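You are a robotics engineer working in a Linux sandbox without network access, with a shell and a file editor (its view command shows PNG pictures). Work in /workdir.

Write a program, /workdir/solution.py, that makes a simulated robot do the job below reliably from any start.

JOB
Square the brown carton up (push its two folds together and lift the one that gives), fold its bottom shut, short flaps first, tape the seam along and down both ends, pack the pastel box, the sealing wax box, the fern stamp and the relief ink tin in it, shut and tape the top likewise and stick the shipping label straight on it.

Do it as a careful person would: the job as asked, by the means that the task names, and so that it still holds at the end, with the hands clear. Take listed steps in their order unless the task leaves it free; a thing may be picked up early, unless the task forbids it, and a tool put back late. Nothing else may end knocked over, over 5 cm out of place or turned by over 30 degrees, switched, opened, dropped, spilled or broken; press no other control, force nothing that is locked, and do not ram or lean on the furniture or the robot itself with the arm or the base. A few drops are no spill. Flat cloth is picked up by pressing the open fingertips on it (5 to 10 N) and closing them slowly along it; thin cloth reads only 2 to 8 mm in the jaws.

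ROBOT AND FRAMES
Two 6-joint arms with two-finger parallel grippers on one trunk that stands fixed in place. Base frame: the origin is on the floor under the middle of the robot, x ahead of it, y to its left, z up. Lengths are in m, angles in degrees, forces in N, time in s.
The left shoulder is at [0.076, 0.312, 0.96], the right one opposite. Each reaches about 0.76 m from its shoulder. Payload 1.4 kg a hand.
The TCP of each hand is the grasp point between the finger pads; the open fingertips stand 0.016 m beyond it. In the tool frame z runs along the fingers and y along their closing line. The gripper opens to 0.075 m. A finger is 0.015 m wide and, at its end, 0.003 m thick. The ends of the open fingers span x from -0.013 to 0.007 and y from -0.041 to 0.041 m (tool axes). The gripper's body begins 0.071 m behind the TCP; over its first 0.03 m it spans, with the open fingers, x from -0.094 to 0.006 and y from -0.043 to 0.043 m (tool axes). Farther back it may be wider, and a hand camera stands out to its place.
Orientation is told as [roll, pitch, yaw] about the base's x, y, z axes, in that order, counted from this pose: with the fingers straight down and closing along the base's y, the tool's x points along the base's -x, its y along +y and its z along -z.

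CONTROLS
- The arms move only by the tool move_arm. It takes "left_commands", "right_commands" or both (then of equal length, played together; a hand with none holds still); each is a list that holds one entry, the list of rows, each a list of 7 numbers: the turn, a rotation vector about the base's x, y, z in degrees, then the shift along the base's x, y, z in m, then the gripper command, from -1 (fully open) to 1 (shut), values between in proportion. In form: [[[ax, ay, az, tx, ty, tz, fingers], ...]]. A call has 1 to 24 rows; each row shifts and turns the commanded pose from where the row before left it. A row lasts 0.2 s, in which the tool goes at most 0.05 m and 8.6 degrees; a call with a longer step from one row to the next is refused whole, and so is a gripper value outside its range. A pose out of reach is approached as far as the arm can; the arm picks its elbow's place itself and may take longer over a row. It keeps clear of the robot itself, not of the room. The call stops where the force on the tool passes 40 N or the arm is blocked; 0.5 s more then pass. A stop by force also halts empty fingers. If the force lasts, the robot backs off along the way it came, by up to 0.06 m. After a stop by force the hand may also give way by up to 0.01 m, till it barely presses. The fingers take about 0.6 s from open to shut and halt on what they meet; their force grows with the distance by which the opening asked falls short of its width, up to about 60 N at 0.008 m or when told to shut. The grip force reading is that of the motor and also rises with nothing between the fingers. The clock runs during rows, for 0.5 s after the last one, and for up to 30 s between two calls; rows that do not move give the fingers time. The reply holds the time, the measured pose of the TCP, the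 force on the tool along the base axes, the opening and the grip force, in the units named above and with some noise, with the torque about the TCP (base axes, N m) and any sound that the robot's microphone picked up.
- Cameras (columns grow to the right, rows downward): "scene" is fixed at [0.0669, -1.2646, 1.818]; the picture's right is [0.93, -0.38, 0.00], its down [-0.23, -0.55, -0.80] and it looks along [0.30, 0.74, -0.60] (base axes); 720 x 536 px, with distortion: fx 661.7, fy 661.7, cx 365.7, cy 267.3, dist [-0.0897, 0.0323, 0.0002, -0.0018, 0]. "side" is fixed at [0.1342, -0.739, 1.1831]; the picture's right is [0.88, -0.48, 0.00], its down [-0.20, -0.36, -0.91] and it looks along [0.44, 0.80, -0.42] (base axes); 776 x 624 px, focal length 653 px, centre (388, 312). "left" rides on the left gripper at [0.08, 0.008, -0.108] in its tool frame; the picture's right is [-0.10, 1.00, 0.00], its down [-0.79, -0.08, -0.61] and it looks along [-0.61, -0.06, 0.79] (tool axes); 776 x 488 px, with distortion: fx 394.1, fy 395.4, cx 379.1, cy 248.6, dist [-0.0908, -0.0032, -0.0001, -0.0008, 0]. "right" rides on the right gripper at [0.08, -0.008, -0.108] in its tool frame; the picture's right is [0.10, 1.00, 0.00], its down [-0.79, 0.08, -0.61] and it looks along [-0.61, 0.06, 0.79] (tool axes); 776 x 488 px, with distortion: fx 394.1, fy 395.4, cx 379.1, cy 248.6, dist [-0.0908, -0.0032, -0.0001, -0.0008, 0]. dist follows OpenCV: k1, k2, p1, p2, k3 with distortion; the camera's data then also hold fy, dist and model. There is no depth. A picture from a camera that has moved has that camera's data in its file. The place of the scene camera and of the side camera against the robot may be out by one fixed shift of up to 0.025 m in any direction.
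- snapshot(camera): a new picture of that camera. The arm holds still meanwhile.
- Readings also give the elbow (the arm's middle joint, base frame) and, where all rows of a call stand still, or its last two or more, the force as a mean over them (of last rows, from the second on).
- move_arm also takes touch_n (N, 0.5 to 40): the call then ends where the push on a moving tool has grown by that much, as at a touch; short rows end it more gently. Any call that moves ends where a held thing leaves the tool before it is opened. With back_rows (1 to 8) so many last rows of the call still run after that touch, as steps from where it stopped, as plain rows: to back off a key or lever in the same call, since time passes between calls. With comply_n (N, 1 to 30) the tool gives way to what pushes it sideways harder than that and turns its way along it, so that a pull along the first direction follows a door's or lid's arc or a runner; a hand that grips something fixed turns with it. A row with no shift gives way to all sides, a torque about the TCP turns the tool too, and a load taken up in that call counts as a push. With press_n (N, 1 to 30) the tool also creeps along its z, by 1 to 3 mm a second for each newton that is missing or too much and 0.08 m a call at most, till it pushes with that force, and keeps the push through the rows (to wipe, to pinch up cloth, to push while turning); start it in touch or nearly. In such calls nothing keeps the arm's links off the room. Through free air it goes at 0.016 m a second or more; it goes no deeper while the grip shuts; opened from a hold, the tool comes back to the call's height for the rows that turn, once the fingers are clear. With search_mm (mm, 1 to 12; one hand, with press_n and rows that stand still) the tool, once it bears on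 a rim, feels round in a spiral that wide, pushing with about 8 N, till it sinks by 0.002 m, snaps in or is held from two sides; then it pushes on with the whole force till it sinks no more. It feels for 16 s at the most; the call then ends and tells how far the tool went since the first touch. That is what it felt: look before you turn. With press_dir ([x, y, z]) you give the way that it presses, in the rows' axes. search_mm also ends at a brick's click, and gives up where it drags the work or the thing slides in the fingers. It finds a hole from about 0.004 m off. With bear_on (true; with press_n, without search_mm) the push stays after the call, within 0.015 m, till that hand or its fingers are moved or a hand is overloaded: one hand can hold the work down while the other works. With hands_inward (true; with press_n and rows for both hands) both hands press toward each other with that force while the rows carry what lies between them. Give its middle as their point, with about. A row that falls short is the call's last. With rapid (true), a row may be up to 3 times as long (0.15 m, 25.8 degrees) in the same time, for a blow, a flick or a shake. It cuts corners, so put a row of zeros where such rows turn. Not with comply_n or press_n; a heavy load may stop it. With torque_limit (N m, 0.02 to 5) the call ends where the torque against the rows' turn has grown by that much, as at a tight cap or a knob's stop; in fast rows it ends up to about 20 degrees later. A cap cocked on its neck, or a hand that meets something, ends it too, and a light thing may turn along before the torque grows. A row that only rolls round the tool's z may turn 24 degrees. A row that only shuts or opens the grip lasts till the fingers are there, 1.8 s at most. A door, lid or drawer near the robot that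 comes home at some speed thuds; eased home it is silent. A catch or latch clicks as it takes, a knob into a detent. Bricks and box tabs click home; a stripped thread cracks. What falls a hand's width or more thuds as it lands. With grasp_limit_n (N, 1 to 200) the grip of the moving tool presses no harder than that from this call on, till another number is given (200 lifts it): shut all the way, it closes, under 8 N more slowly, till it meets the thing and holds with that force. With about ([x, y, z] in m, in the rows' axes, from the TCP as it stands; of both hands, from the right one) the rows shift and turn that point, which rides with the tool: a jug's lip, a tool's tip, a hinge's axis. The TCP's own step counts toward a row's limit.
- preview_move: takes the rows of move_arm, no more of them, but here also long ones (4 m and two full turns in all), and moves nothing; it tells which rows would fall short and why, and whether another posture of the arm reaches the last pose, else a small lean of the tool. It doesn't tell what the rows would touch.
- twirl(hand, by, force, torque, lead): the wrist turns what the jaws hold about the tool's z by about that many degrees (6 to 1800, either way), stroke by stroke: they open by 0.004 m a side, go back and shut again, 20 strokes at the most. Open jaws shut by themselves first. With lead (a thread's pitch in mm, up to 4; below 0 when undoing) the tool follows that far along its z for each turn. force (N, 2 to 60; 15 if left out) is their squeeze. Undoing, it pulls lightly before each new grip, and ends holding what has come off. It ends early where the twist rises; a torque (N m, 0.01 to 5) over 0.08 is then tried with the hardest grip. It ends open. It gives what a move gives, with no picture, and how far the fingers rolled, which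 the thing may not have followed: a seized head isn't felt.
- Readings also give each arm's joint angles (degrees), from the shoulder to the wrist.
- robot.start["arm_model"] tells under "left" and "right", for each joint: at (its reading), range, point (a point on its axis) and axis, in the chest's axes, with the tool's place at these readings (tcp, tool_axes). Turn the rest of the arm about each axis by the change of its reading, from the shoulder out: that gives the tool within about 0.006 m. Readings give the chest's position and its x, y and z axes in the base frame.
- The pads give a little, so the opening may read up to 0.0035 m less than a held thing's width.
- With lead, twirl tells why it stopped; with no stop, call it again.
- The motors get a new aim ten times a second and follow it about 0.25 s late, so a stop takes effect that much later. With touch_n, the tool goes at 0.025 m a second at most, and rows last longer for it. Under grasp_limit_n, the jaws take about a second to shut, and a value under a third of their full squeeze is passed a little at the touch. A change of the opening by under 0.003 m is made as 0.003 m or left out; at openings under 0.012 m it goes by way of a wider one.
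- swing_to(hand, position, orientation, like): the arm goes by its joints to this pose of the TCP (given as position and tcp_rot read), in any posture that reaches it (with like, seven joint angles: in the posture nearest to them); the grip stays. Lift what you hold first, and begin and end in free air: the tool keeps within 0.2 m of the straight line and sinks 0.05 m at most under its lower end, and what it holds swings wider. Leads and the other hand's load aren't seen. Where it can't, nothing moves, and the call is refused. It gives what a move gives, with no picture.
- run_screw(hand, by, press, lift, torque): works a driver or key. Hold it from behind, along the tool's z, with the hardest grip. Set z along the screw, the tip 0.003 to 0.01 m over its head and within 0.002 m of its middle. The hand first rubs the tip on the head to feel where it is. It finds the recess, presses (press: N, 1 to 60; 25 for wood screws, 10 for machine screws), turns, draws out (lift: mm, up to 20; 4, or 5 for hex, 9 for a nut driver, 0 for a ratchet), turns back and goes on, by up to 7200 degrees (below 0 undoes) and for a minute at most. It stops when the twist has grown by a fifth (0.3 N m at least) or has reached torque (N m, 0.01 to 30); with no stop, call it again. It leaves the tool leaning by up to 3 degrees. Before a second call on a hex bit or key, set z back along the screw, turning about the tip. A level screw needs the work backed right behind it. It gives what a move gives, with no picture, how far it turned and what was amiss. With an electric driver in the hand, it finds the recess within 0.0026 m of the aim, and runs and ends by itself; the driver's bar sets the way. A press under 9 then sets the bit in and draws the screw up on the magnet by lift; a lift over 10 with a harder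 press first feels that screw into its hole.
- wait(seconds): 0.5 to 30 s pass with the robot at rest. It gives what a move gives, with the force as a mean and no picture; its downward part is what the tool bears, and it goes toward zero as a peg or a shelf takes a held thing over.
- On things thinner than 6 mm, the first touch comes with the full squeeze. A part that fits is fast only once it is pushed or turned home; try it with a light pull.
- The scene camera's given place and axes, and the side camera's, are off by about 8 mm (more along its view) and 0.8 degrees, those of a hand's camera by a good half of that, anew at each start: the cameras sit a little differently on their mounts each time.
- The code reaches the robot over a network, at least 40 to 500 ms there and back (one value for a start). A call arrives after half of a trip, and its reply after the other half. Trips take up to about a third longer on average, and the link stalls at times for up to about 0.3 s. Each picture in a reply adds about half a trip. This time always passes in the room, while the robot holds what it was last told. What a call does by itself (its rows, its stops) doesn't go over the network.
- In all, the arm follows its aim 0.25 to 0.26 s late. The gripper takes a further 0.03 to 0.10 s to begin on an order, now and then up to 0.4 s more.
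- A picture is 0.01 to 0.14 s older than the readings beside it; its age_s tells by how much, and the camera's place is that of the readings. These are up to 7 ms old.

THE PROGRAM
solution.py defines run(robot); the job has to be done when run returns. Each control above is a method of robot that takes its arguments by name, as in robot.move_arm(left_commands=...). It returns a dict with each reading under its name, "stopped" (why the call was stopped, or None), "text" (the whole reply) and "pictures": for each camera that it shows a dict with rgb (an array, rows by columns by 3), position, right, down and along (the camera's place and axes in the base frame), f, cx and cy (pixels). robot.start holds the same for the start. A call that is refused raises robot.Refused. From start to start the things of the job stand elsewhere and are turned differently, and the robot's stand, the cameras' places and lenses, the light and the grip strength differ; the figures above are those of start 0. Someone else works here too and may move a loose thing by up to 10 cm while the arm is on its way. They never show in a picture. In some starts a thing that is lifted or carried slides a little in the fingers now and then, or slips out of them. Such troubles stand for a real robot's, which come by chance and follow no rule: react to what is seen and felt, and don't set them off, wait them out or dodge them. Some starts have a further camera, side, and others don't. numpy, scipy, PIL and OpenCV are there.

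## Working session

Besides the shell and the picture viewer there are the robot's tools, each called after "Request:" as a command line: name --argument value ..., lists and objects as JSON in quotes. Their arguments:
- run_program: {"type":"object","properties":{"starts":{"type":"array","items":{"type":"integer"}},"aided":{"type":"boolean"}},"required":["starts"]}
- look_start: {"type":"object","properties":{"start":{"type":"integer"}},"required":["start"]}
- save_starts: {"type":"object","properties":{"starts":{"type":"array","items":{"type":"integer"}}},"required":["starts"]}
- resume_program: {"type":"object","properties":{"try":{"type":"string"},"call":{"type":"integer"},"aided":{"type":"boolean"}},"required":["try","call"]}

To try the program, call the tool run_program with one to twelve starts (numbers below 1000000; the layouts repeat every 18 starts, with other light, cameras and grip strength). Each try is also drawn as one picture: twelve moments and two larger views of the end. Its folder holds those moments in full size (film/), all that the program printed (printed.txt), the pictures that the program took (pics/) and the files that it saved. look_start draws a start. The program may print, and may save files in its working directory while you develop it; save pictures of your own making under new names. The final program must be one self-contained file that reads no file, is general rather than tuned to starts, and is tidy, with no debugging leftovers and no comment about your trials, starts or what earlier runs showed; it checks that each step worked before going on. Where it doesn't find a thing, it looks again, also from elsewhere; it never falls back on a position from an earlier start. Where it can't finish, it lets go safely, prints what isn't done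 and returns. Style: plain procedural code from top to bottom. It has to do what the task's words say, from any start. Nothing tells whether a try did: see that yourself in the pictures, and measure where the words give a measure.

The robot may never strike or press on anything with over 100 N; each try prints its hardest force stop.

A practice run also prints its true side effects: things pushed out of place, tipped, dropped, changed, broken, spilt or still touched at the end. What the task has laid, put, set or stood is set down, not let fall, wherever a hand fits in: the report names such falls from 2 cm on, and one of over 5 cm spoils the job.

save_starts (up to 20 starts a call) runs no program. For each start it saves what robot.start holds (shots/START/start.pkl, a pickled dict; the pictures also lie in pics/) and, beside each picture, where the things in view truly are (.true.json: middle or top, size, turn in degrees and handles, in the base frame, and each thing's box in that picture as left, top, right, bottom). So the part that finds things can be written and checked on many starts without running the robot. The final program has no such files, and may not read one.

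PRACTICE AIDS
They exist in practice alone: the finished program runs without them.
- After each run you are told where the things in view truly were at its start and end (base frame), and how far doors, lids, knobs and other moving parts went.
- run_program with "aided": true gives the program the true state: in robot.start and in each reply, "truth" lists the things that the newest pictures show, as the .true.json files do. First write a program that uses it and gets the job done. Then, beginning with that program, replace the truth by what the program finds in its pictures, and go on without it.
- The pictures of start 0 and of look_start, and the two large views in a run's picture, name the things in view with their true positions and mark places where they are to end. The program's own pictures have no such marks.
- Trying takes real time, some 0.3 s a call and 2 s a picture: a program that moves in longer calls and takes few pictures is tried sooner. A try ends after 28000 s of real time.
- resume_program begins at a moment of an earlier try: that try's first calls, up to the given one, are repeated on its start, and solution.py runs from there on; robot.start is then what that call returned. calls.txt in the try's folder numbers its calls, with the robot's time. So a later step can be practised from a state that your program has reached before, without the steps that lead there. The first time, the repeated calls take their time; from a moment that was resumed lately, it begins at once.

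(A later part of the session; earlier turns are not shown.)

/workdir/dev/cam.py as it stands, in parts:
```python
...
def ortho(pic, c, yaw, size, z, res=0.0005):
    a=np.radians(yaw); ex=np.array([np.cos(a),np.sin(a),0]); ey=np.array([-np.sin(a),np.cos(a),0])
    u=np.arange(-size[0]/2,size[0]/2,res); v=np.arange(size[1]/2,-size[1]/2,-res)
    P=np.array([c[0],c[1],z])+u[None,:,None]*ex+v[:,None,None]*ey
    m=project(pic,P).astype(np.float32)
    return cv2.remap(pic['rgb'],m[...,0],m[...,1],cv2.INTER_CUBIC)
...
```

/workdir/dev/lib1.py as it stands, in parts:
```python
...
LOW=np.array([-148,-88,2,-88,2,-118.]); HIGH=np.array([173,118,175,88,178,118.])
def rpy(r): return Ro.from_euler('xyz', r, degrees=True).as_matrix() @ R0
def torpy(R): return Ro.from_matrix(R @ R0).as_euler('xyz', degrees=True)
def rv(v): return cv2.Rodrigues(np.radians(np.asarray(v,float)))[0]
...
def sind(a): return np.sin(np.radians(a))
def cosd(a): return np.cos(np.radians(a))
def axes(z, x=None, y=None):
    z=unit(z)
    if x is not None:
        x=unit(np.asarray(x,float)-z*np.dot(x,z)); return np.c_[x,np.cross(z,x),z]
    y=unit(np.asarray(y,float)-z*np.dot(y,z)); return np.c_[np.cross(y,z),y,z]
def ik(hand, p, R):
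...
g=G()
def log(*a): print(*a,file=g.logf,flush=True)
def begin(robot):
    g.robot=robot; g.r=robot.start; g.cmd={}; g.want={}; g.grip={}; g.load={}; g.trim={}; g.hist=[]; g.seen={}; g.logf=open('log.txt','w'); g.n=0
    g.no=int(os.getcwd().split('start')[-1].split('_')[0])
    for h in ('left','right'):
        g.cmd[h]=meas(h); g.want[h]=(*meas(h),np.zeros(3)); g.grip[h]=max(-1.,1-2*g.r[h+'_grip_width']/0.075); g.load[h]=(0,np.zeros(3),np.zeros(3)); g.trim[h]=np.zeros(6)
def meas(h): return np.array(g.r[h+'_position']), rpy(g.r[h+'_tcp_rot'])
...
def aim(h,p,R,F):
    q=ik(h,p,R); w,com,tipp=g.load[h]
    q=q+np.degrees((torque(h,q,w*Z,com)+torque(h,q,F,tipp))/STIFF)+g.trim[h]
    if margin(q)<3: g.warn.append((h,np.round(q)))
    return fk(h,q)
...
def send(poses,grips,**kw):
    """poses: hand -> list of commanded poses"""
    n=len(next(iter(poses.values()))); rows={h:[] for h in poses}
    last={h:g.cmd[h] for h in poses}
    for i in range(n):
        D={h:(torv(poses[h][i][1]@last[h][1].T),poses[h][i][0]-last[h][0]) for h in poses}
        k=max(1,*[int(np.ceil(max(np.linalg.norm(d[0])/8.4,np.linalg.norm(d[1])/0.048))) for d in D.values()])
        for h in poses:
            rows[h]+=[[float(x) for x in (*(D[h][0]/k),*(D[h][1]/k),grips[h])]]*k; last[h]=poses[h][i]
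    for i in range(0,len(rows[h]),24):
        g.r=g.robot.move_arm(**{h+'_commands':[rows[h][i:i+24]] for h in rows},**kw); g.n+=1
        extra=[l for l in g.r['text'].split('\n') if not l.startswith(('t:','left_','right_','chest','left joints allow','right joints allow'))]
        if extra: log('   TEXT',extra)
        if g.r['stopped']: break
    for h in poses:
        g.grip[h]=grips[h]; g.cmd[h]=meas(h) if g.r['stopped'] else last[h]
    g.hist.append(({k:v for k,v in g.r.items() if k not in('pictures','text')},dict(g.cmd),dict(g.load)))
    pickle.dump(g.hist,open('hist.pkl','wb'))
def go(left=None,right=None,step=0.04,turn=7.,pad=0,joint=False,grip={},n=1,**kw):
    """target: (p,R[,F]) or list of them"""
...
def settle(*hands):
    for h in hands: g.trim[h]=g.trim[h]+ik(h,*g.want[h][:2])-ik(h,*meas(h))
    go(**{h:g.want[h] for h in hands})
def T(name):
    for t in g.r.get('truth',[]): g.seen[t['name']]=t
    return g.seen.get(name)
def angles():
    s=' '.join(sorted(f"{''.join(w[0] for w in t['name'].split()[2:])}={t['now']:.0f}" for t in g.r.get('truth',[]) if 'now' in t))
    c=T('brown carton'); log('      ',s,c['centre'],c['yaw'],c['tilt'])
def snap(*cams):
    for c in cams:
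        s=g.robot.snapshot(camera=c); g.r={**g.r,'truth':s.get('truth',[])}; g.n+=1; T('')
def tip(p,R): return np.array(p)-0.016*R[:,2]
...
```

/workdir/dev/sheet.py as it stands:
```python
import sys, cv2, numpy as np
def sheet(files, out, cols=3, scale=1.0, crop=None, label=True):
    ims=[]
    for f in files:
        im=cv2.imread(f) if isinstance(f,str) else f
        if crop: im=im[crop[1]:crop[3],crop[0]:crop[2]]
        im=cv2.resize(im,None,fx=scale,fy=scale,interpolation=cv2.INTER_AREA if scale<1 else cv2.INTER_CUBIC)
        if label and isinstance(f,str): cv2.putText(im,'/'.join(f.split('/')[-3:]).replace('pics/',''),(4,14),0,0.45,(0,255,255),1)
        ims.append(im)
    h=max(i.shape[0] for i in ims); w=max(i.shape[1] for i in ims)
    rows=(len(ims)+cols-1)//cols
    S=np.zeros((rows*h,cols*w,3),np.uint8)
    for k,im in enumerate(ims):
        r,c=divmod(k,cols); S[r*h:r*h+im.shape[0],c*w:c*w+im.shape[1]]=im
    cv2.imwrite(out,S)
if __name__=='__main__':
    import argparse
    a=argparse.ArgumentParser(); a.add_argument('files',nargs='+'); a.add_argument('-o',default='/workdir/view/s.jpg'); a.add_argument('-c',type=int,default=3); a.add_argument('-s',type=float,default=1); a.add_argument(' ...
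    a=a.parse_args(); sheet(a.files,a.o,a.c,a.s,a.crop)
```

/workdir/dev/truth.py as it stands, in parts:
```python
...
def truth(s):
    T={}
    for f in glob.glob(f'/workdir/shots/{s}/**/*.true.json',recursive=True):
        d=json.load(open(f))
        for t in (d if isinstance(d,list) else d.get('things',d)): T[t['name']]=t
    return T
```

View /workdir/view/b.jpg

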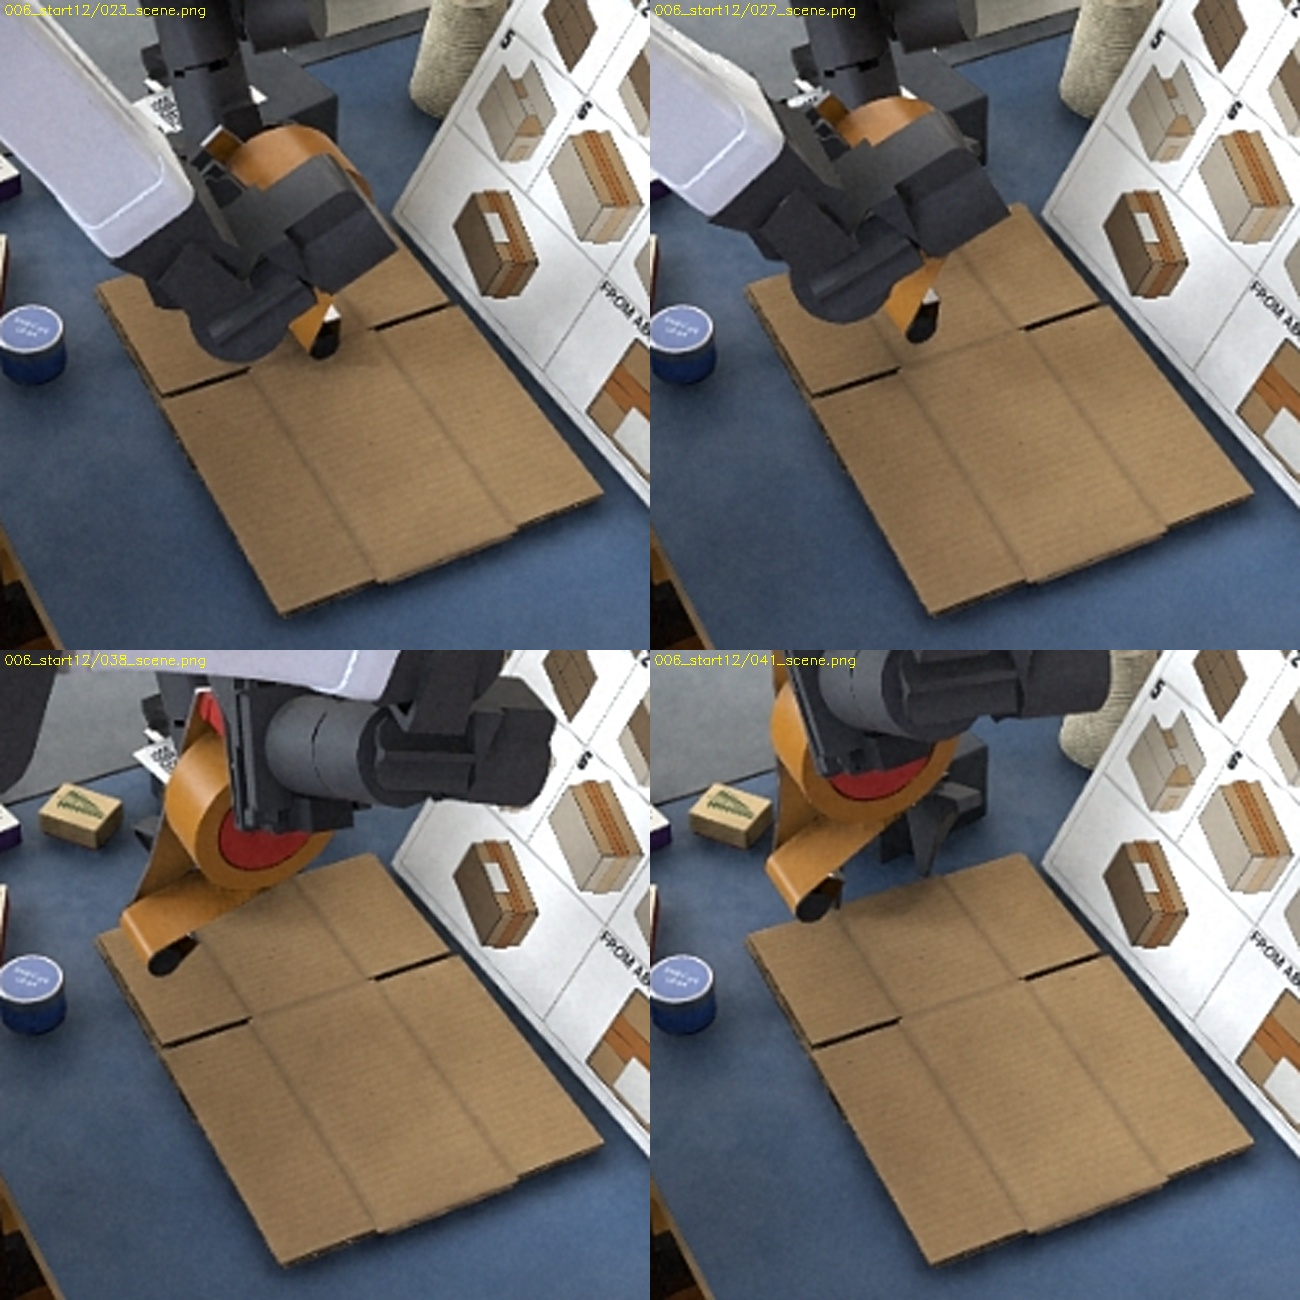

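```bash
cd /workdir; cat > dev/e6.py <<'E'
def move_gun(d):
    go(right=([0.40,-0.45,0.93],rpy([0,0,0])),left=([0.35,0.3,0.95],rpy([0,0,0]))); snap('right')
    c=T('red tape gun'); a=np.radians(c['yaw']); gx=np.array([np.cos(a),np.sin(a),0]); gy=np.cross(Z,gx); H=np.array(c['handles'][0])
    al=60; R=axes(gx*cosd(al)-Z*sind(al),y=gy); p=H+0.025*gx-0.008*Z
    go(right=[(p-0.07*R[:,2],R),(p,R)],step=0.025)
    go(grip={'right':1},pad=4)
    go(right=(p+d,R),step=0.02); go(grip={'right':-1},pad=3); go(right=(p+d+0.15*Z,R))
def servo(h,n=3):
    for i in range(n): settle(h)
def exp_carton(ll,lr,w,up,fmax):
    move_gun(np.array([-0.04,-0.16,0])); snap('scene')
    c=T('brown carton'); a=np.radians(c['yaw']); u=np.array([np.cos(a),np.sin(a),0]); v=np.cross(Z,u); o=np.array(c['centre']); o[2]=0.72
    A=o-0.105*u; B=o+0.105*u; C=o+0.245*u
    RL=rv(u*10)@axes(-Z*cosd(ll)+u*sind(ll),y=-u)
    RR=rv(u*10)@axes(-Z*cosd(lr)-u*sind(lr),y=-u)
    for h in g.load: g.load[h]=(0,np.zeros(3),np.array([0,0,0.014]))
    pl=tip(A-0.02*u,RL); pr=tip(C+0.06*u,RR)
    go(left=(pl+0.10*Z,RL),right=(pr+0.10*Z,RR),grip={'left':1,'right':1-2*w/0.075})
    go(left=(pl+0.02*Z,RL),right=(pr+0.02*Z,RR),step=0.025)
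    go(left=(pl-0.005*Z,RL,-4*Z),right=(pr-0.005*Z,RR,-4*Z),step=0.007)
    dr=meas('right')[0][2]-pr[2]
    pl=tip(A+0.03*u-0.003*Z,RL)
    go(left=(pl,RL,2*u-4*Z),step=0.01); go(left=(pl,RL,-9*Z)); angles()
    c=T('brown carton'); a=np.radians(c['yaw']); u=np.array([np.cos(a),np.sin(a),0]); o=np.array(c['centre']); o[2]=0.72; C=o+0.245*u
    if up:
        go(right=(tip(C+0.015*u+(dr+up)*Z,RR),RR),step=0.005); servo('right')
        pr=tip(C-0.008*u+(dr+up)*Z,RR); dn=0
    else: pr=tip(C-0.008*u+(dr-0.004)*Z,RR); dn=3
    go(right=(pr,RR,-2*u-dn*Z),step=0.005); angles()
    for f in (8,14,18,22,26):
        if f>fmax: break
        F=f; go(left=(pl,RL,(f-3)*u-9*Z),right=(pr,RR,-f*u-dn*Z),n=4); angles()
        if T('brown carton right wall')['now']>8: break
    snap('left','right','scene'); f=F
    p0=pr
    for th in (2,5,8,12,18,25,45,70,90,105):
        t=np.radians(th); P=p0+0.138*(np.cos(t)-1)*u+0.138*np.sin(t)*Z
        if T('brown carton right wall')['now']>12: f=4
        elif th>18: f=0
        go(left=(pl,RL,max(0,f-3)*u-9*Z),right=(P,RR,-f*u-0.5*f*t*Z),step=0.005); angles()
        if f==0: return
        if th in (12,45,105): snap('right','scene')
    snap('side','left','right','scene')
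    go(right=(P+0.09*u,RR),step=0.015); angles()
    g.r=g.robot.wait(seconds=3); angles()
    go(left=(pl+0.03*Z-0.04*u,RL)); angles(); snap('scene','side')
def run(robot):
    begin(robot)
    exp_carton(*{10:(38,20,0,0,18),28:(38,45,0.006,0,22),46:(38,35,0,0.005,22)}[g.no])
E
cat dev/lib1.py dev/e6.py > solution.py
```

```text
(no output)
```

Request:
run_program --starts '[10,28,46]' --aided true

```text
start 10: the program ran to its end; ended at 48 s after 28 calls; force stops 0; side effects: order gun on the floor; order label feed is still touched; picture: runs/007_start10/film.png
truly, at the start (base frame, m): brown carton middle [0.48, -0.115, 0.722], turned -85.0 degrees; pastel box middle [0.336, 0.211, 0.731], turned 66.0 degrees; brown carton inside top [0.435, -0.118, 0.793], turned -85.0 degrees; sealing wax box middle [0.331, 0.057, 0.73], turned -16.0 degrees; fern stamp middle [0.503, 0.115, 0.732], turned 88.0 degrees; relief ink tin middle [0.415, 0.107, 0.737], turned -91.0 degrees; shipping label middle [0.593, 0.151, 0.795], turned -115.0 degrees; brown carton front bottom flap middle [0.394, -0.122, 0.722], turned to 0.0 degrees (shut 90.0, open 0.0); brown carton left bottom flap middle [0.395, -0.086, 0.728], turned to 0.0 degrees (shut 90.0, open 0.0); brown carton back bottom flap middle [0.405, -0.261, 0.731], turned to 0.0 degrees (shut 90.0, open 0.0); brown carton left wall middle [0.477, -0.08, 0.728], turned to 2.0 degrees (shut 90.0, open 0.0); brown carton right bottom flap middle [0.412, -0.296, 0.724], turned to -0.0 degrees (shut 90.0, open 0.0); brown carton back wall middle [0.491, -0.254, 0.731], turned to 178.0 degrees (shut 90.0, open 0.0); brown carton right wall middle [0.494, -0.289, 0.724], turned to 2.0 degrees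 (shut 90.0, open 0.0); brown carton left top flap middle [0.559, -0.073, 0.728], turned to 0.0 degrees (shut 90.0, open 0.0); brown carton front top flap middle [0.566, -0.107, 0.722], turned to 0.0 degrees (shut 90.0, open 0.0)
truly, at the end (base frame, m): brown carton middle [0.476, -0.084, 0.722], turned -87.0 degrees; pastel box middle [0.336, 0.211, 0.731], turned 66.0 degrees; brown carton inside top [0.432, -0.086, 0.794], turned -87.0 degrees; sealing wax box middle [0.331, 0.057, 0.73], turned -16.0 degrees; fern stamp middle [0.503, 0.115, 0.732], turned 88.0 degrees; relief ink tin middle [0.415, 0.107, 0.737], turned -91.0 degrees; shipping label middle [0.594, 0.15, 0.795], turned -114.0 degrees; brown carton left wall middle [0.475, -0.048, 0.728], turned to 2.0 degrees (shut 90.0, open 0.0); brown carton left top flap middle [0.557, -0.045, 0.728], turned to 0.0 degrees (shut 90.0, open 0.0); brown carton left bottom flap middle [0.392, -0.052, 0.728], turned to 0.0 degrees (shut 90.0, open 0.0); brown carton right wall middle [0.484, -0.259, 0.724], turned to 2.0 degrees (shut 90.0, open 0.0); brown carton front top flap middle [0.563, -0.08, 0.722], turned to 0.0 degrees (shut 90.0, open 0.0); brown carton right top flap middle [0.566, -0.255, 0.724], turned to -0.1 degrees (shut 90.0, open 0.0); brown carton front bottom flap middle [0.39, -0.087, 0.722], turned to -0.0 degrees (shut 90.0, open 0.0); brown carton back wall middle [0.482, -0.223, 0.731], turned to 178.0 degrees (shut 90.0, open 0.0); brown carton right bottom flap middle [0.402, -0.262, 0.724], turned to -0.1 degrees (shut 90.0, open 0.0)
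truly, parts that move: brown carton front bottom flap turns from 90 (shut) to 0 (open) degrees: 0 at the start, 0 to 0 on the way, -0 at the end; brown carton left bottom flap turns from 90 (shut) to 0 (open) degrees: 0 at the start, 0 to 0 on the way, 0 at the end; brown carton back bottom flap turns from 90 (shut) to 0 (open) degrees: 0 at the start, 0 to 0 on the way, 0 at the end; brown carton left wall turns from 90 (shut) to 0 (open) degrees: 2 at the start, 2 to 2 on the way, 2 at the end; brown carton right bottom flap turns from 90 (shut) to 0 (open) degrees: -0 at the start, -0.1 to -0 on the way, -0.1 at the end; brown carton back wall turns from 90 (shut) to 0 (open) degrees: 178 at the start, 178 to 178 on the way, 178 at the end; brown carton right wall turns from 90 (shut) to 0 (open) degrees: 2 at the start, 2 to 2 on the way, 2 at the end; brown carton left top flap turns from 90 (shut) to 0 (open) degrees: 0 at the start, 0 to 0 on the way, 0 at the end

start 28: the program ran to its end; ended at 38 s after 29 calls; force stops 0; side effects: order gun on the floor; picture: runs/007_start28/film.png
truly, at the start (base frame, m): brown carton middle [0.48, -0.115, 0.722], turned -85.0 degrees; pastel box middle [0.336, 0.211, 0.731], turned 66.0 degrees; brown carton inside top [0.435, -0.118, 0.793], turned -85.0 degrees; sealing wax box middle [0.331, 0.057, 0.73], turned -16.0 degrees; fern stamp middle [0.503, 0.115, 0.732], turned 88.0 degrees; relief ink tin middle [0.415, 0.107, 0.737], turned -91.0 degrees; shipping label middle [0.593, 0.151, 0.795], turned -115.0 degrees; brown carton back bottom flap middle [0.405, -0.261, 0.731], turned to 0.0 degrees (shut 90.0, open 0.0); brown carton front bottom flap middle [0.394, -0.122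, 0.722], turned to 0.0 degrees (shut 90.0, open 0.0); brown carton left bottom flap middle [0.395, -0.086, 0.728], turned to 0.0 degrees (shut 90.0, open 0.0); brown carton right bottom flap middle [0.412, -0.296, 0.724], turned to -0.0 degrees (shut 90.0, open 0.0); brown carton back wall middle [0.491, -0.254, 0.731], turned to 178.0 degrees (shut 90.0, open 0.0); brown carton left wall middle [0.477, -0.08, 0.728], turned to 2.0 degrees (shut 90.0, open 0.0); brown carton right wall middle [0.494, -0.289, 0.724], turned to 2.0 degrees (shut 90.0, open 0.0); brown carton back top flap middle [0.577, -0.247, 0.731], turned to 0.0 degrees (shut 90.0, open 0.0); brown carton front top flap middle [0.566, -0.107, 0.722], turned to 0.0 degrees (shut 90.0, open 0.0)
truly, at the end (base frame, m): brown carton middle [0.48, -0.115, 0.722], turned -85.0 degrees; pastel box middle [0.336, 0.211, 0.731], turned 66.0 degrees; brown carton inside top [0.435, -0.118, 0.793], turned -85.0 degrees; sealing wax box middle [0.331, 0.057, 0.73], turned -16.0 degrees; fern stamp middle [0.503, 0.115, 0.732], turned 88.0 degrees; relief ink tin middle [0.4, 0.109, 0.737], turned -92.0 degrees; shipping label middle [0.593, 0.151, 0.795], turned -115.0 degrees; brown carton left wall middle [0.477, -0.08, 0.728], turned to 2.0 degrees (shut 90.0, open 0.0); brown carton left bottom flap middle [0.395, -0.086, 0.728], turned to 0.0 degrees (shut 90.0, open 0.0); brown carton right wall middle [0.494, -0.289, 0.724], turned to 2.0 degrees (shut 90.0, open 0.0); brown carton right bottom flap middle [0.412, -0.296, 0.724], turned to -0.0 degrees (shut 90.0, open 0.0); brown carton front bottom flap middle [0.394, -0.122, 0.722], turned to 0.0 degrees (shut 90.0, open 0.0); brown carton left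 top flap middle [0.559, -0.073, 0.728], turned to 0.0 degrees (shut 90.0, open 0.0); brown carton back wall middle [0.491, -0.254, 0.731], turned to 178.0 degrees (shut 90.0, open 0.0); brown carton back bottom flap middle [0.405, -0.261, 0.731], turned to 0.0 degrees (shut 90.0, open 0.0); brown carton back top flap middle [0.577, -0.247, 0.731], turned to 0.0 degrees (shut 90.0, open 0.0)
truly, parts that move: brown carton back bottom flap turns from 90 (shut) to 0 (open) degrees: 0 at the start, 0 to 0 on the way, 0 at the end; brown carton front bottom flap turns from 90 (shut) to 0 (open) degrees: 0 at the start, 0 to 0 on the way, 0 at the end; brown carton left bottom flap turns from 90 (shut) to 0 (open) degrees: 0 at the start, 0 to 0 on the way, 0 at the end; brown carton right bottom flap turns from 90 (shut) to 0 (open) degrees: -0 at the start, -0 to -0 on the way, -0 at the end; brown carton back wall turns from 90 (shut) to 0 (open) degrees: 178 at the start, 178 to 178 on the way, 178 at the end; brown carton left wall turns from 90 (shut) to 0 (open) degrees: 2 at the start, 2 to 2 on the way, 2 at the end; brown carton right wall turns from 90 (shut) to 0 (open) degrees: 2 at the start, 2 to 2 on the way, 2 at the end; brown carton back top flap turns from 90 (shut) to 0 (open) degrees: 0 at the start, 0 to 0 on the way, 0 at the end

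start 46: the program ran to its end; ended at 50 s after 33 calls; force stops 7, the hardest at 46 N; side effects: order gun on the floor; picture: runs/007_start46/film.png
truly, at the start (base frame, m): brown carton middle [0.48, -0.115, 0.722], turned -85.0 degrees; pastel box middle [0.336, 0.211, 0.731], turned 66.0 degrees; brown carton inside top [0.435, -0.118, 0.793], turned -85.0 degrees; sealing wax box middle [0.331, 0.057, 0.73], turned -16.0 degrees; fern stamp middle [0.503, 0.115, 0.732], turned 88.0 degrees; relief ink tin middle [0.415, 0.107, 0.737], turned -91.0 degrees; shipping label middle [0.593, 0.151, 0.795], turned -115.0 degrees; brown carton left bottom flap middle [0.395, -0.086, 0.728], turned to 0.0 degrees (shut 90.0, open 0.0); brown carton front bottom flap middle [0.394, -0.122, 0.722], turned to 0.0 degrees (shut 90.0, open 0.0); brown carton back bottom flap middle [0.405, -0.261, 0.731], turned to 0.0 degrees (shut 90.0, open 0.0); brown carton left wall middle [0.477, -0.08, 0.728], turned to 2.0 degrees (shut 90.0, open 0.0); brown carton right bottom flap middle [0.412, -0.296, 0.724], turned to -0.0 degrees (shut 90.0, open 0.0); label feeder middle [0.628, 0.135, 0.757], turned -115.0 degrees; brown carton back wall middle [0.491, -0.254, 0.731], turned to 178.0 degrees (shut 90.0, open 0.0); brown carton right wall middle [0.494, -0.289, 0.724], turned to 2.0 degrees (shut 90.0, open 0.0); brown carton left top flap middle [0.559, -0.073, 0.728], turned to 0.0 degrees (shut 90.0, open 0.0)
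truly, at the end (base frame, m): brown carton middle [0.476, -0.204, 0.722], turned -84.0 degrees; pastel box middle [0.336, 0.211, 0.731], turned 66.0 degrees; brown carton inside top [0.432, -0.208, 0.793], turned -84.0 degrees; sealing wax box middle [0.331, 0.057, 0.73], turned -16.0 degrees; fern stamp middle [0.503, 0.115, 0.732], turned 88.0 degrees; relief ink tin middle [0.415, 0.107, 0.737], turned -91.0 degrees; shipping label middle [0.594, 0.152, 0.795], turned -115.0 degrees; brown carton back wall middle [0.49, -0.343, 0.731], turned to 178.0 degrees (shut 90.0, open 0.0); brown carton right wall middle [0.493, -0.378, 0.724], turned to 2.0 degrees (shut 90.0, open 0.0); brown carton left wall middle [0.473, -0.169, 0.728], turned to 2.0 degrees (shut 90.0, open 0.0); brown carton back top flap middle [0.575, -0.335, 0.731], turned to 0.0 degrees (shut 90.0, open 0.0); brown carton back bottom flap middle [0.404, -0.352, 0.73], turned to 0.0 degrees (shut 90.0, open 0.0); brown carton right top flap middle [0.575, -0.37, 0.724], turned to 0.1 degrees (shut 90.0, open 0.0); brown carton right bottom flap middle [0.411, -0.386, 0.724], turned to 0.2 degrees (shut 90.0, open 0.0); brown carton left top flap middle [0.555, -0.161, 0.728], turned to 0.0 degrees (shut 90.0, open 0.0); brown carton left bottom flap middle [0.391, -0.177, 0.728], turned to -0.0 degrees (shut 90.0, open 0.0)
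truly, parts that move: brown carton left bottom flap turns from 90 (shut) to 0 (open) degrees: 0 at the start, 0 to 0 on the way, -0 at the end; brown carton front bottom flap turns from 90 (shut) to 0 (open) degrees: 0 at the start, 0 to 0.3 on the way, 0.3 at the end; brown carton back bottom flap turns from 90 (shut) to 0 (open) degrees: 0 at the start, 0 to 0 on the way, 0 at the end; brown carton left wall turns from 90 (shut) to 0 (open) degrees: 2 at the start, 2 to 2 on the way, 2 at the end; brown carton right bottom flap turns from 90 (shut) to 0 (open) degrees: -0 at the start, -0 to 0.2 on the way, 0.2 at the end; brown carton back wall turns from 90 (shut) to 0 (open) degrees: 178 at the start, 178 to 178 on the way, 178 at the end; brown carton right wall turns from 90 (shut) to 0 (open) degrees: 2 at the start, 2 to 2 on the way, 2 at the end; brown carton left top flap turns from 90 (shut) to 0 (open) degrees: 0 at the start, 0 to 0 on the way, 0 at the end
```

```bash
cd /workdir; for s in 10 28 46; do echo == $s; dev/lg runs/007_start$s/log.txt 150 | tail -n +12 | grep -v TEXT | cut -c1-120 | sed 's/ w=.*STOP/ STOP/; s/w=0.0//; s/bw=178 lw=2//'| head -36; done
```

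```text
== 10
 #10 r p=[0.507 -0.429 0.764] e=[3 -5 9] [-0.5 -0.8 0.2] F=[0 -1 2] 
 #11 l p=[0.471 0.022 0.754] e=[5 3 26] [1.1 -1.2 0.5] F=[-16 7 20] 
 #11 r p=[0.503 -0.427 0.737] e=[-2 -3 7] [-0.4 0.2 0.2] F=[2 -2 7] 
 #12 l p=[0.479 0.012 0.749] e=[8 42 20] [8.5 3.5 8.5] F=[-20 16 25] 
 #13 l p=[0.479 0.015 0.742] e=[9 46 13] [11.2 2.5 8.8] F=[-16 12 29] 
  rw=2 [0.48, -0.115, 0.722] -85.0 0
 #14 r p=[0.505 -0.365 0.739] e=[7 -8 5] [-1.9 -1.4 0.1] F=[3 -4 4] 
  rw=2 [0.48, -0.113, 0.722] -85.0 0
 #15 l p=[0.48 0.013 0.743] e=[9 44 13] [11.2 2.2 8.9] F=[-18 17 30] 
 #15 r p=[0.496 -0.336 0.738] e=[-2 21 5] [3.9 0.6 0.7] F=[-5 -2 3] 
  rw=2 [0.476, -0.082, 0.722] -87.0 0
 #16 l p=[0.481 0.011 0.743] e=[10 42 14] [11.3 1.7 9 ] F=[-19 21 28] 
 #16 r p=[0.494 -0.333 0.738] e=[-5 24 5] [4.3 1.2 0.7] F=[-1 -9 3] 
  rw=2 [0.476, -0.082, 0.722] -87.0 0
 #17 l p=[0.481 0.016 0.748] e=[10 47 19] [12.7 1.6 9.5] F=[-1 5 2] 
 #17 r p=[0.494 -0.336 0.74 ] e=[-4 21 7] [3.6 1.2 0.6] F=[-2 -3 -1] 
  rw=2 [0.477, -0.083, 0.722] -87.0 0
 #21 l p=[0.481 0.016 0.748] e=[10 47 19] [12.7 1.6 9.5] F=[-1 4 2] 
 #21 r p=[0.493 -0.336 0.745] e=[-5 21 7] [3.9 1.9 0.5] F=[6 -6 -3] 
  rw=2 [0.476, -0.083, 0.723] -88.0 1
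 #22 l p=[0.481 0.016 0.748] e=[10 47 19] [12.7 1.6 9.5] F=[-1 5 2] 
 #22 r p=[0.493 -0.336 0.748] e=[-5 21 3] [3.9 1.8 0.5] F=[0 -5 -2] 
  rw=2 [0.476, -0.083, 0.724] -88.0 1
 #23 l p=[0.481 0.016 0.748] e=[10 47 19] [12.7 1.6 9.5] F=[-1 4 0] 
 #23 r p=[0.493 -0.336 0.754] e=[-6 20 2] [3.9 1.9 0.5] F=[2 -5 -2] 
  rw=2 [0.476, -0.083, 0.726] -88.0 2
 #24 l p=[0.481 0.016 0.748] e=[10 47 19] [12.7 1.6 9.5] F=[0 3 2] 
 #24 r p=[0.492 -0.335 0.764] e=[-6 19 2] [4 2 0.1] F=[-2 -4 -1] 
  rw=2 [0.476, -0.083, 0.729] -88.0 4
 #27 l p=[0.481 0.016 0.748] e=[10 47 19] [12.7 1.6 9.5] F=[-0 4 1] 
 #27 r p=[0.491 -0.333 0.776] e=[-7 17 0] [3.9 2.3 -0.1] F=[6 -6 -3] 
  rw=2 [0.475, -0.083, 0.732] -88.0 6
 #28 l p=[0.483 0.03 0.742] e=[12 61 13] [14.6 2.5 10.5] F=[-3 -4 5] 
 #28 r p=[0.519 -0.388 0.781] e=[22 -44 -10] [-8.8 -4.6 -0.1] F=[5 -1 -3] 
  rw=2 [0.476, -0.084, 0.722] -87.0 0
== 28
 #9 r p=[0.466 -0.506 0.847] e=[-40 -75 16] [-13.9 -9.9 -2.6] F=[-7 5 -0] 054
 WARN ('right', array([-27., 85., 14., 102., 48., -44])) ('right', array([-27., 92., 14., 96., 48., -44]))
 #10 l p=[0.444 0.084 0.785] e=[-22 65 32] [8.6 1.6 -0 ] F=[-0 1 2] 
 #10 r p=[0.462 -0.503 0.779] e=[-44 -73 28] [-12.6 -8.1 -2.4] F=[-5 3 0] 054
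 WARN ('right', array([-27., 93., 14., 95., 49., -45])) ('right', array([-27., 95., 14., 91., 50., -45]))
 #11 l p=[0.433 0.089 0.743] e=[-33 70 15] [10.4 4 0.1] F=[1 0 2] 
 #11 r p=[0.463 -0.507 0.741] e=[-43 -77 15] [-14 -9.2 -1.8] F=[6 -4 2] 054
 #12 l p=[0.436 0.034 0.746] e=[-35 64 17] [9.5 3.2 -0.9] F=[-2 1 2] 
 #13 l p=[0.435 0.04 0.739] e=[-35 71 9] [10.9 3.9 -0.3] F=[-2 0 9] 
 lw=2 rw=2 [0.48, -0.115, 0.722] -85.0 0
 WARN ('right', array([-27., 95., 14., 91., 50., -45])) ('right', array([-20., 83., 37., 76., 47., -36]))
 #14 r p=[0.474 -0.446 0.741] e=[-25 -84 5] [-12.2 -6.5 -1.5] F=[4 -4 -0] 056
  rw=2 [0.48, -0.115, 0.722] -85.0 0
 WARN ('right', array([-20., 83., 37., 77., 46., -36])) ('right', array([-18., 83., 38., 79., 42., -35]))
 #15 l p=[0.433 0.036 0.741] e=[-37 66 11] [10.5 3.9 -0.5] F=[2 4 8] 
 #15 r p=[0.469 -0.415 0.747] e=[-31 -53 11] [-7.5 -3.6 -1.5] F=[5 -4 -3] 054
  rw=2 [0.48, -0.115, 0.722] -85.0 0
 WARN ('right', array([-18., 84., 38., 80., 41., -35])) ('right', array([-18., 84., 38., 80., 41., -35]))
 #16 l p=[0.425 0.007 0.745] e=[-46 38 16] [7.6 2.2 -3.7] F=[-0 0 1] 
 #16 r p=[0.461 -0.389 0.76 ] e=[-38 -26 23] [-2.3 0.5 -2.2] F=[-2 1 0] 054
  rw=2 [0.48, -0.115, 0.722] -85.0 0
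 #17 l p=[0.424 -0.009 0.753] e=[-46 21 23] [3.8 1.3 -5 ] F=[2 -1 -0] 
 #17 r p=[0.457 -0.372 0.768] e=[-42 -10 31] [0.7 2.8 -2.3] F=[-1 -2 -1] 054
  rw=2 [0.48, -0.115, 0.722] -85.0 0
 WARN ('right', array([-14., 84., 39., 85., 34., -33])) ('right', array([-14., 84., 39., 86., 33., -33]))
 #18 l p=[0.421 -0.024 0.759] e=[-50 7 30] [0.9 0.5 -6.8] F=[2 0 -3] 
 #18 r p=[0.456 -0.358 0.777] e=[-44 4 40] [3.3 5 -2.8] F=[-0 -1 0] 054
  rw=2 [0.48, -0.115, 0.722] -85.0 0
 WARN ('right', array([-14., 83., 39., 88., 31., -32])) ('right', array([-14., 83., 39., 88., 31., -32]))
 #22 l p=[0.421 -0.024 0.759] e=[-50 7 30] [0.9 0.5 -6.8] F=[2 -0 -2] 
 #22 r p=[0.456 -0.353 0.787] e=[-44 9 46] [4.9 6.2 -3.7] F=[2 -0 -2] 054
  rw=2 [0.48, -0.115, 0.722] -85.0 0
 WARN ('right', array([-14., 82., 39., 88., 31., -32])) ('right', array([-14., 82., 40., 88., 32., -32]))
 #23 l p=[0.421 -0.024 0.759] e=[-50 7 30] [0.9 0.5 -6.8] F=[2 0 -2] 
 #23 r p=[0.454 -0.353 0.79 ] e=[-45 9 42] [5.1 6.8 -3.6] F=[-1 1 -2] 054
  rw=2 [0.48, -0.115, 0.722] -85.0 0
== 46
 #9 r p=[0.507 -0.442 0.834] e=[2 -14 1] [-4.1 -5.4 -0 ] F=[-11 6 -1] 
 WARN ('right', array([-25., 83., 14., 95., 55., -37])) ('right', array([-25., 89., 14., 89., 55., -37]))
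 #10 l p=[0.47 0.021 0.76 ] e=[4 2 8] [0.2 -0.9 0.3] F=[-0 -1 2] 
 #10 r p=[0.499 -0.439 0.758] e=[-6 -11 5] [-1.9 -1.4 -0.1] F=[-6 4 3] 
 WARN ('right', array([-25., 90., 14., 87., 56., -37])) ('right', array([-25., 93., 14., 84., 57., -37]))
 #11 l p=[0.47 0.021 0.754] e=[4 2 27] [0.8 -0.9 0.4] F=[-17 7 20] 
 #11 r p=[0.501 -0.44 0.736] e=[-4 -12 8] [-1.9 -1.4 -0.1] F=[1 -2 5] 
 #12 l p=[0.477 0.011 0.75 ] e=[6 41 20] [8 3.3 7.7] F=[-16 17 26] 
 #13 l p=[0.477 0.014 0.743] e=[7 45 14] [10.6 2.5 8.1] F=[-16 12 28] 
  rw=2 [0.48, -0.115, 0.722] -85.0 0
 WARN ('right', array([-25., 89., 23., 80., 57., -37])) ('right', array([-23., 82., 36., 73., 56., -35]))
 #14 r p=[0.497 -0.401 0.738] e=[-4 -18 -3] [-2.1 -1.1 -0.4] F=[4 -6 0] 
 #15 r p=[0.502 -0.378 0.745] e=[1 6 4] [0.2 -0.6 0.4] F=[-1 -0 -0] 
 #16 r p=[0.503 -0.381 0.745] e=[2 2 4] [0.1 -0.5 0 ] F=[-7 3 2] 
 #17 r p=[0.502 -0.382 0.742] e=[1 1 2] [0.3 -0.2 -0.1] F=[-2 1 2] 
 #18 r p=[0.494 -0.362 0.738] e=[-5 -1 -3] [1 1.5 -0.6] F=[5 -6 2] 
  rw=2 [0.479, -0.103, 0.722] -85.0 0
 #19 l p=[0.478 0.013 0.743] e=[8 43 14] [10.9 2.2 8.2] F=[-14 14 29] 
 #19 r p=[0.491 -0.342 0.743] e=[-8 19 2] [3.9 3.2 -0.3] F=[4 -7 -2] 
  rw=2 [0.477, -0.083, 0.722] -86.0 0
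 #20 l p=[0.477 0.02 0.747] e=[7 50 18] [13.6 2.4 9.4] F=[-0 0 2] STOP stopped in row 4 (left hand): the force on 
 #20 r p=[0.492 -0.347 0.739] e=[-7 13 -2] [2.1 2.7 0 ] F=[-1 -1 -0] STOP stopped in row 4 (left hand): the force 
  rw=2 [0.477, -0.084, 0.722] -86.0 0
 #21 l p=[0.479 0.009 0.744] e=[9 40 14] [5.5 2.4 2.5] F=[0 3 3] STOP stopped in row 6 (left hand): the force o
 #21 r p=[0.497 -0.36 0.738] e=[-2 0 -3] [-0 2.5 -0.3] F=[1 -3 2] STOP stopped in row 6 (left hand): the force on 
  rw=2 [0.48, -0.096, 0.722] -86.0 0
 #22 l p=[0.475 0.013 0.744] e=[5 44 14] [7 2.8 2.2] F=[0 5 3] STOP stopped in row 5 (left hand): the force on 
 #22 r p=[0.496 -0.356 0.739] e=[-3 5 -2] [0.1 3.2 -0.3] F=[-2 1 1] STOP stopped in row 5 (left hand): the force o
  rw=2 [0.48, -0.094, 0.722] -87.0 0
 #26 l p=[0.474 0.013 0.743] e=[4 44 14] [6.8 3.1 2.7] F=[2 3 4] STOP stopped in row 3 (left hand): the force o
 #26 r p=[0.492 -0.359 0.739] e=[-7 1 -7] [-0.1 3.8 -0.4] F=[-4 1 -0] STOP stopped in row 3 (left hand): the force
  rw=2 [0.479, -0.095, 0.722] -88.0 0
 #27 l p=[0.474 0.013 0.744] e=[4 44 14] [7.1 3.4 2.9] F=[5 -0 -2] STOP stopped in row 4 (left hand): the force on
 #27 r p=[0.494 -0.359 0.738] e=[-5 1 -15] [-1.2 3.9 -0.4] F=[-1 0 -2] STOP stopped in row 4 (left hand): the forc
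  rw=2 [0.48, -0.097, 0.722] -88.0 0
 #28 l p=[0.474 0.013 0.743] e=[3 44 14] [7 3.4 3.2] F=[1 6 6] STOP stopped in row 5 (left hand): the force on 
```

```bash
cd /workdir; cat > dev/e7.py <<'E'
def okq(q): return min((q-LOW).min(),(HIGH-q).min(),q[2]-46)
def carton():
    c=T('brown carton'); a=np.radians(c['yaw']); u=np.array([np.cos(a),np.sin(a),0]); v=np.cross(Z,u); o=np.array(c['centre']); o[2]=0.72
    return o-0.105*u,o+0.245*u,u,v
def rw(): return T('brown carton right wall')['now']
def attempt(ll,lr,fmax,up=0):
    A,C,u,v=carton(); log('TRY',ll,lr,fmax,up)
    def tool(h,P,lean,s):
        for f in range(0,45,3):
            R=rv(u*f)@axes(-Z*cosd(lean)+s*u*sind(lean),y=-u)
            if min(okq(ik(h,*aim(h,tip(P+d*Z,R),R,s*u*F))) for d in (0,0.08) for F in (0,fmax))>6: break
        log('  tool',h,f); return R
    g.warn=[]
    RL=tool('left',A,ll,1); RR=tool('right',C,lr,-1)
    pl=tip(A-0.018*u,RL); pr=tip(C+0.018*u,RR)
    go(left=[(pl+0.06*Z,RL),(pl+0.02*Z,RL)],right=[(pr+0.06*Z,RR),(pr+0.02*Z,RR)],grip={'left':1,'right':1})
    go(left=(pl-0.006*Z,RL,-4*Z),right=(pr-0.006*Z,RR,-4*Z),step=0.009)
    dr=meas('right')[0][2]-pr[2]
    pl=tip(A+0.012*u-0.006*Z,RL); go(left=(pl,RL,2*u-3*Z),step=0.01); go(left=(pl,RL,-8*Z))
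    A,C,u,v=carton()
    if up:
        go(right=(tip(C+0.015*u+(dr+up)*Z,RR),RR),step=0.005); settle('right'); settle('right')
        pr=tip(C-0.005*u+(dr+up)*Z,RR); dn=0
    else: pr=tip(C-0.005*u+(dr-0.006)*Z,RR); dn=2
    go(right=(pr,RR,-3*u-dn*Z),step=0.006); angles()
    go(left=(pl,RL,(fmax-6)*u-8*Z),right=(pr,RR,-fmax*u-dn*Z),n=8); angles()
    if not g.r['stopped']:
        for dz in (0.012,0.024,0.04):
            if rw()>10: break
            go(right=(pr+dz*Z,RR,-fmax*u-fmax*dz/0.35*Z),step=0.003); angles()
    if rw()>4: snap('left','right','scene')
    g.trim['right']*=0
    go(left=(pl,RL,-4*Z),right=(pr+0.005*Z,RR),step=0.006,n=5); angles()
    go(left=[(pl-0.025*u+0.01*Z,RL),(pl-0.025*u+0.06*Z,RL)],right=[(pr+0.03*u+0.01*Z,RR),(pr+0.03*u+0.06*Z,RR)],step=0.015); angles()
    snap('scene')
def run(robot):
    begin(robot)
    for h in g.load: g.load[h]=(0,np.zeros(3),np.array([0,0,0.014]))
    V={14:[(0,0,16),(25,0,16),(25,10,16),(25,20,16),(25,28,17,0.005)],1:[(25,20,17),(10,20,16),(0,20,16),(10,10,16),(25,25,17,0.004)]}[g.no%18]
    for a in V:
        attempt(*a)
        if rw()>4: break
E
cat > dev/mock.py <<'E'
import sys,os,pickle,numpy as np,importlib.util
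sys.path.insert(0,'/workdir/dev'); from truth import truth
s=int(sys.argv[1]); d=f'/tmp/mock_start{s}'; os.makedirs(d,exist_ok=True); os.chdir(d)
spec=importlib.util.spec_from_file_location('sol','/workdir/solution.py'); S=importlib.util.module_from_spec(spec); spec.loader.exec_module(S)
class Robot:
    class Refused(Exception): pass
    def __init__(o):
        o.start=pickle.load(open(f'/workdir/shots/{s}/start.pkl','rb')); o.start['truth']=list(truth(s).values()); o.r=dict(o.start); o.r['text']=''
    def move_arm(o,**k):
        for h in ('left','right'):
            if h+'_commands' in k:
                p=np.array(o.r[h+'_position']); R=S.rpy(o.r[h+'_tcp_rot'])
                for r in k[h+'_commands'][0]:
                    p=p+r[3:6]; R=S.rv(r[:3])@R; q=S.ik(h,p,R)
                    if q[2]<45 or (q<S.LOW).any() or (q>S.HIGH).any(): print('REACH',S.g.n,h,np.round(p,2),np.round(q))
                o.r[h+'_position']=p; o.r[h+'_tcp_rot']=S.torpy(R); o.r[h+'_joint angles']=np.insert(q,2,0)
        return dict(o.r)
    def snapshot(o,camera): return dict(o.r)
    def wait(o,seconds): return dict(o.r)
S.run(Robot())
E
cat dev/lib1.py dev/e7.py > solution.py; for s in 14 1; do python3 dev/mock.py $s | head -8; grep -E 'TRY|tool' /tmp/mock_start$s/log.txt | tr '\n' ' '; done; python3 dev/sheet.py shots/14/pics/*scene.png shots/1/pics/*scene.png -c 2 -o view/b.jpg
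```

```text
TRY 0 0 16 0   tool left 12   tool right 0 TRY 25 0 16 0   tool left 0   tool right 0 TRY 25 10 16 0   tool left 0   tool right 3 TRY 25 20 16 0   tool left 0   tool right 3 TRY 25 28 17 0.005   tool left 0   tool right 6 TRY 25 20 17 0   tool left 0   tool right 9 Traceback (most recent call last):
  File "/workdir/dev/mock.py", line 20, in <module>
    S.run(Robot())
    ~~~~~^^^^^^^^^
  File "/workdir/solution.py", line 164, in run
    attempt(*a)
    ~~~~~~~^^^^
  File "/workdir/solution.py", line 152, in attempt
    if rw()>10: break
       ~~^^
  File "/workdir/solution.py", line 128, in rw
    def rw(): return T('brown carton right wall')['now']
                     ~~~~~~~~~~~~~~~~~~~~~~~~~~~~^^^^^^^
TypeError: 'NoneType' object is not subscriptable
```

View /workdir/view/b.jpg

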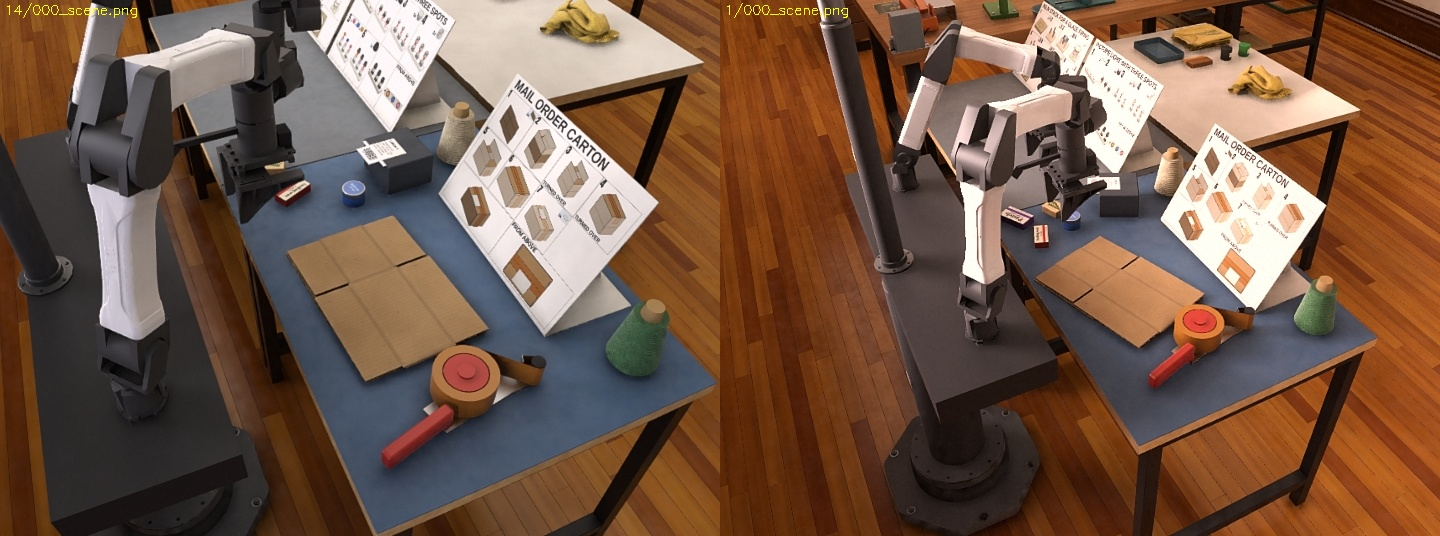

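```bash
cd /workdir; python3 - <<E
import sys,pickle,cv2,numpy as np; sys.path.insert(0,'dev')
from cam import *; from sheet import sheet
ims=[]
for s in range(18):
    st=pickle.load(open(f'shots/{s}/start.pkl','rb')); pic=st['pictures']['scene']
    pic={k:(np.array(v) if isinstance(v,list) else v) for k,v in pic.items()}
    res=0.002
    im=ortho(pic,(0.5,-0.17),-90,(1.16,0.76),0.73,res)[...,::-1].copy()
    for x in np.arange(0.2,0.85,0.1):
        for y in np.arange(-0.7,0.41,0.1):
            p=(int((0.41-y)/res),int((0.88-x)/res)); cv2.circle(im,p,3 if abs(y)<1e-6 or abs(x-0.5)<1e-6 else 1,(0,255,255),-1)
    cv2.putText(im,str(s),(5,30),0,1,(0,0,255),3); ims.append(im)
sheet(ims,'view/layouts.jpg',4,0.85)
E
```

```text
(no output)
```

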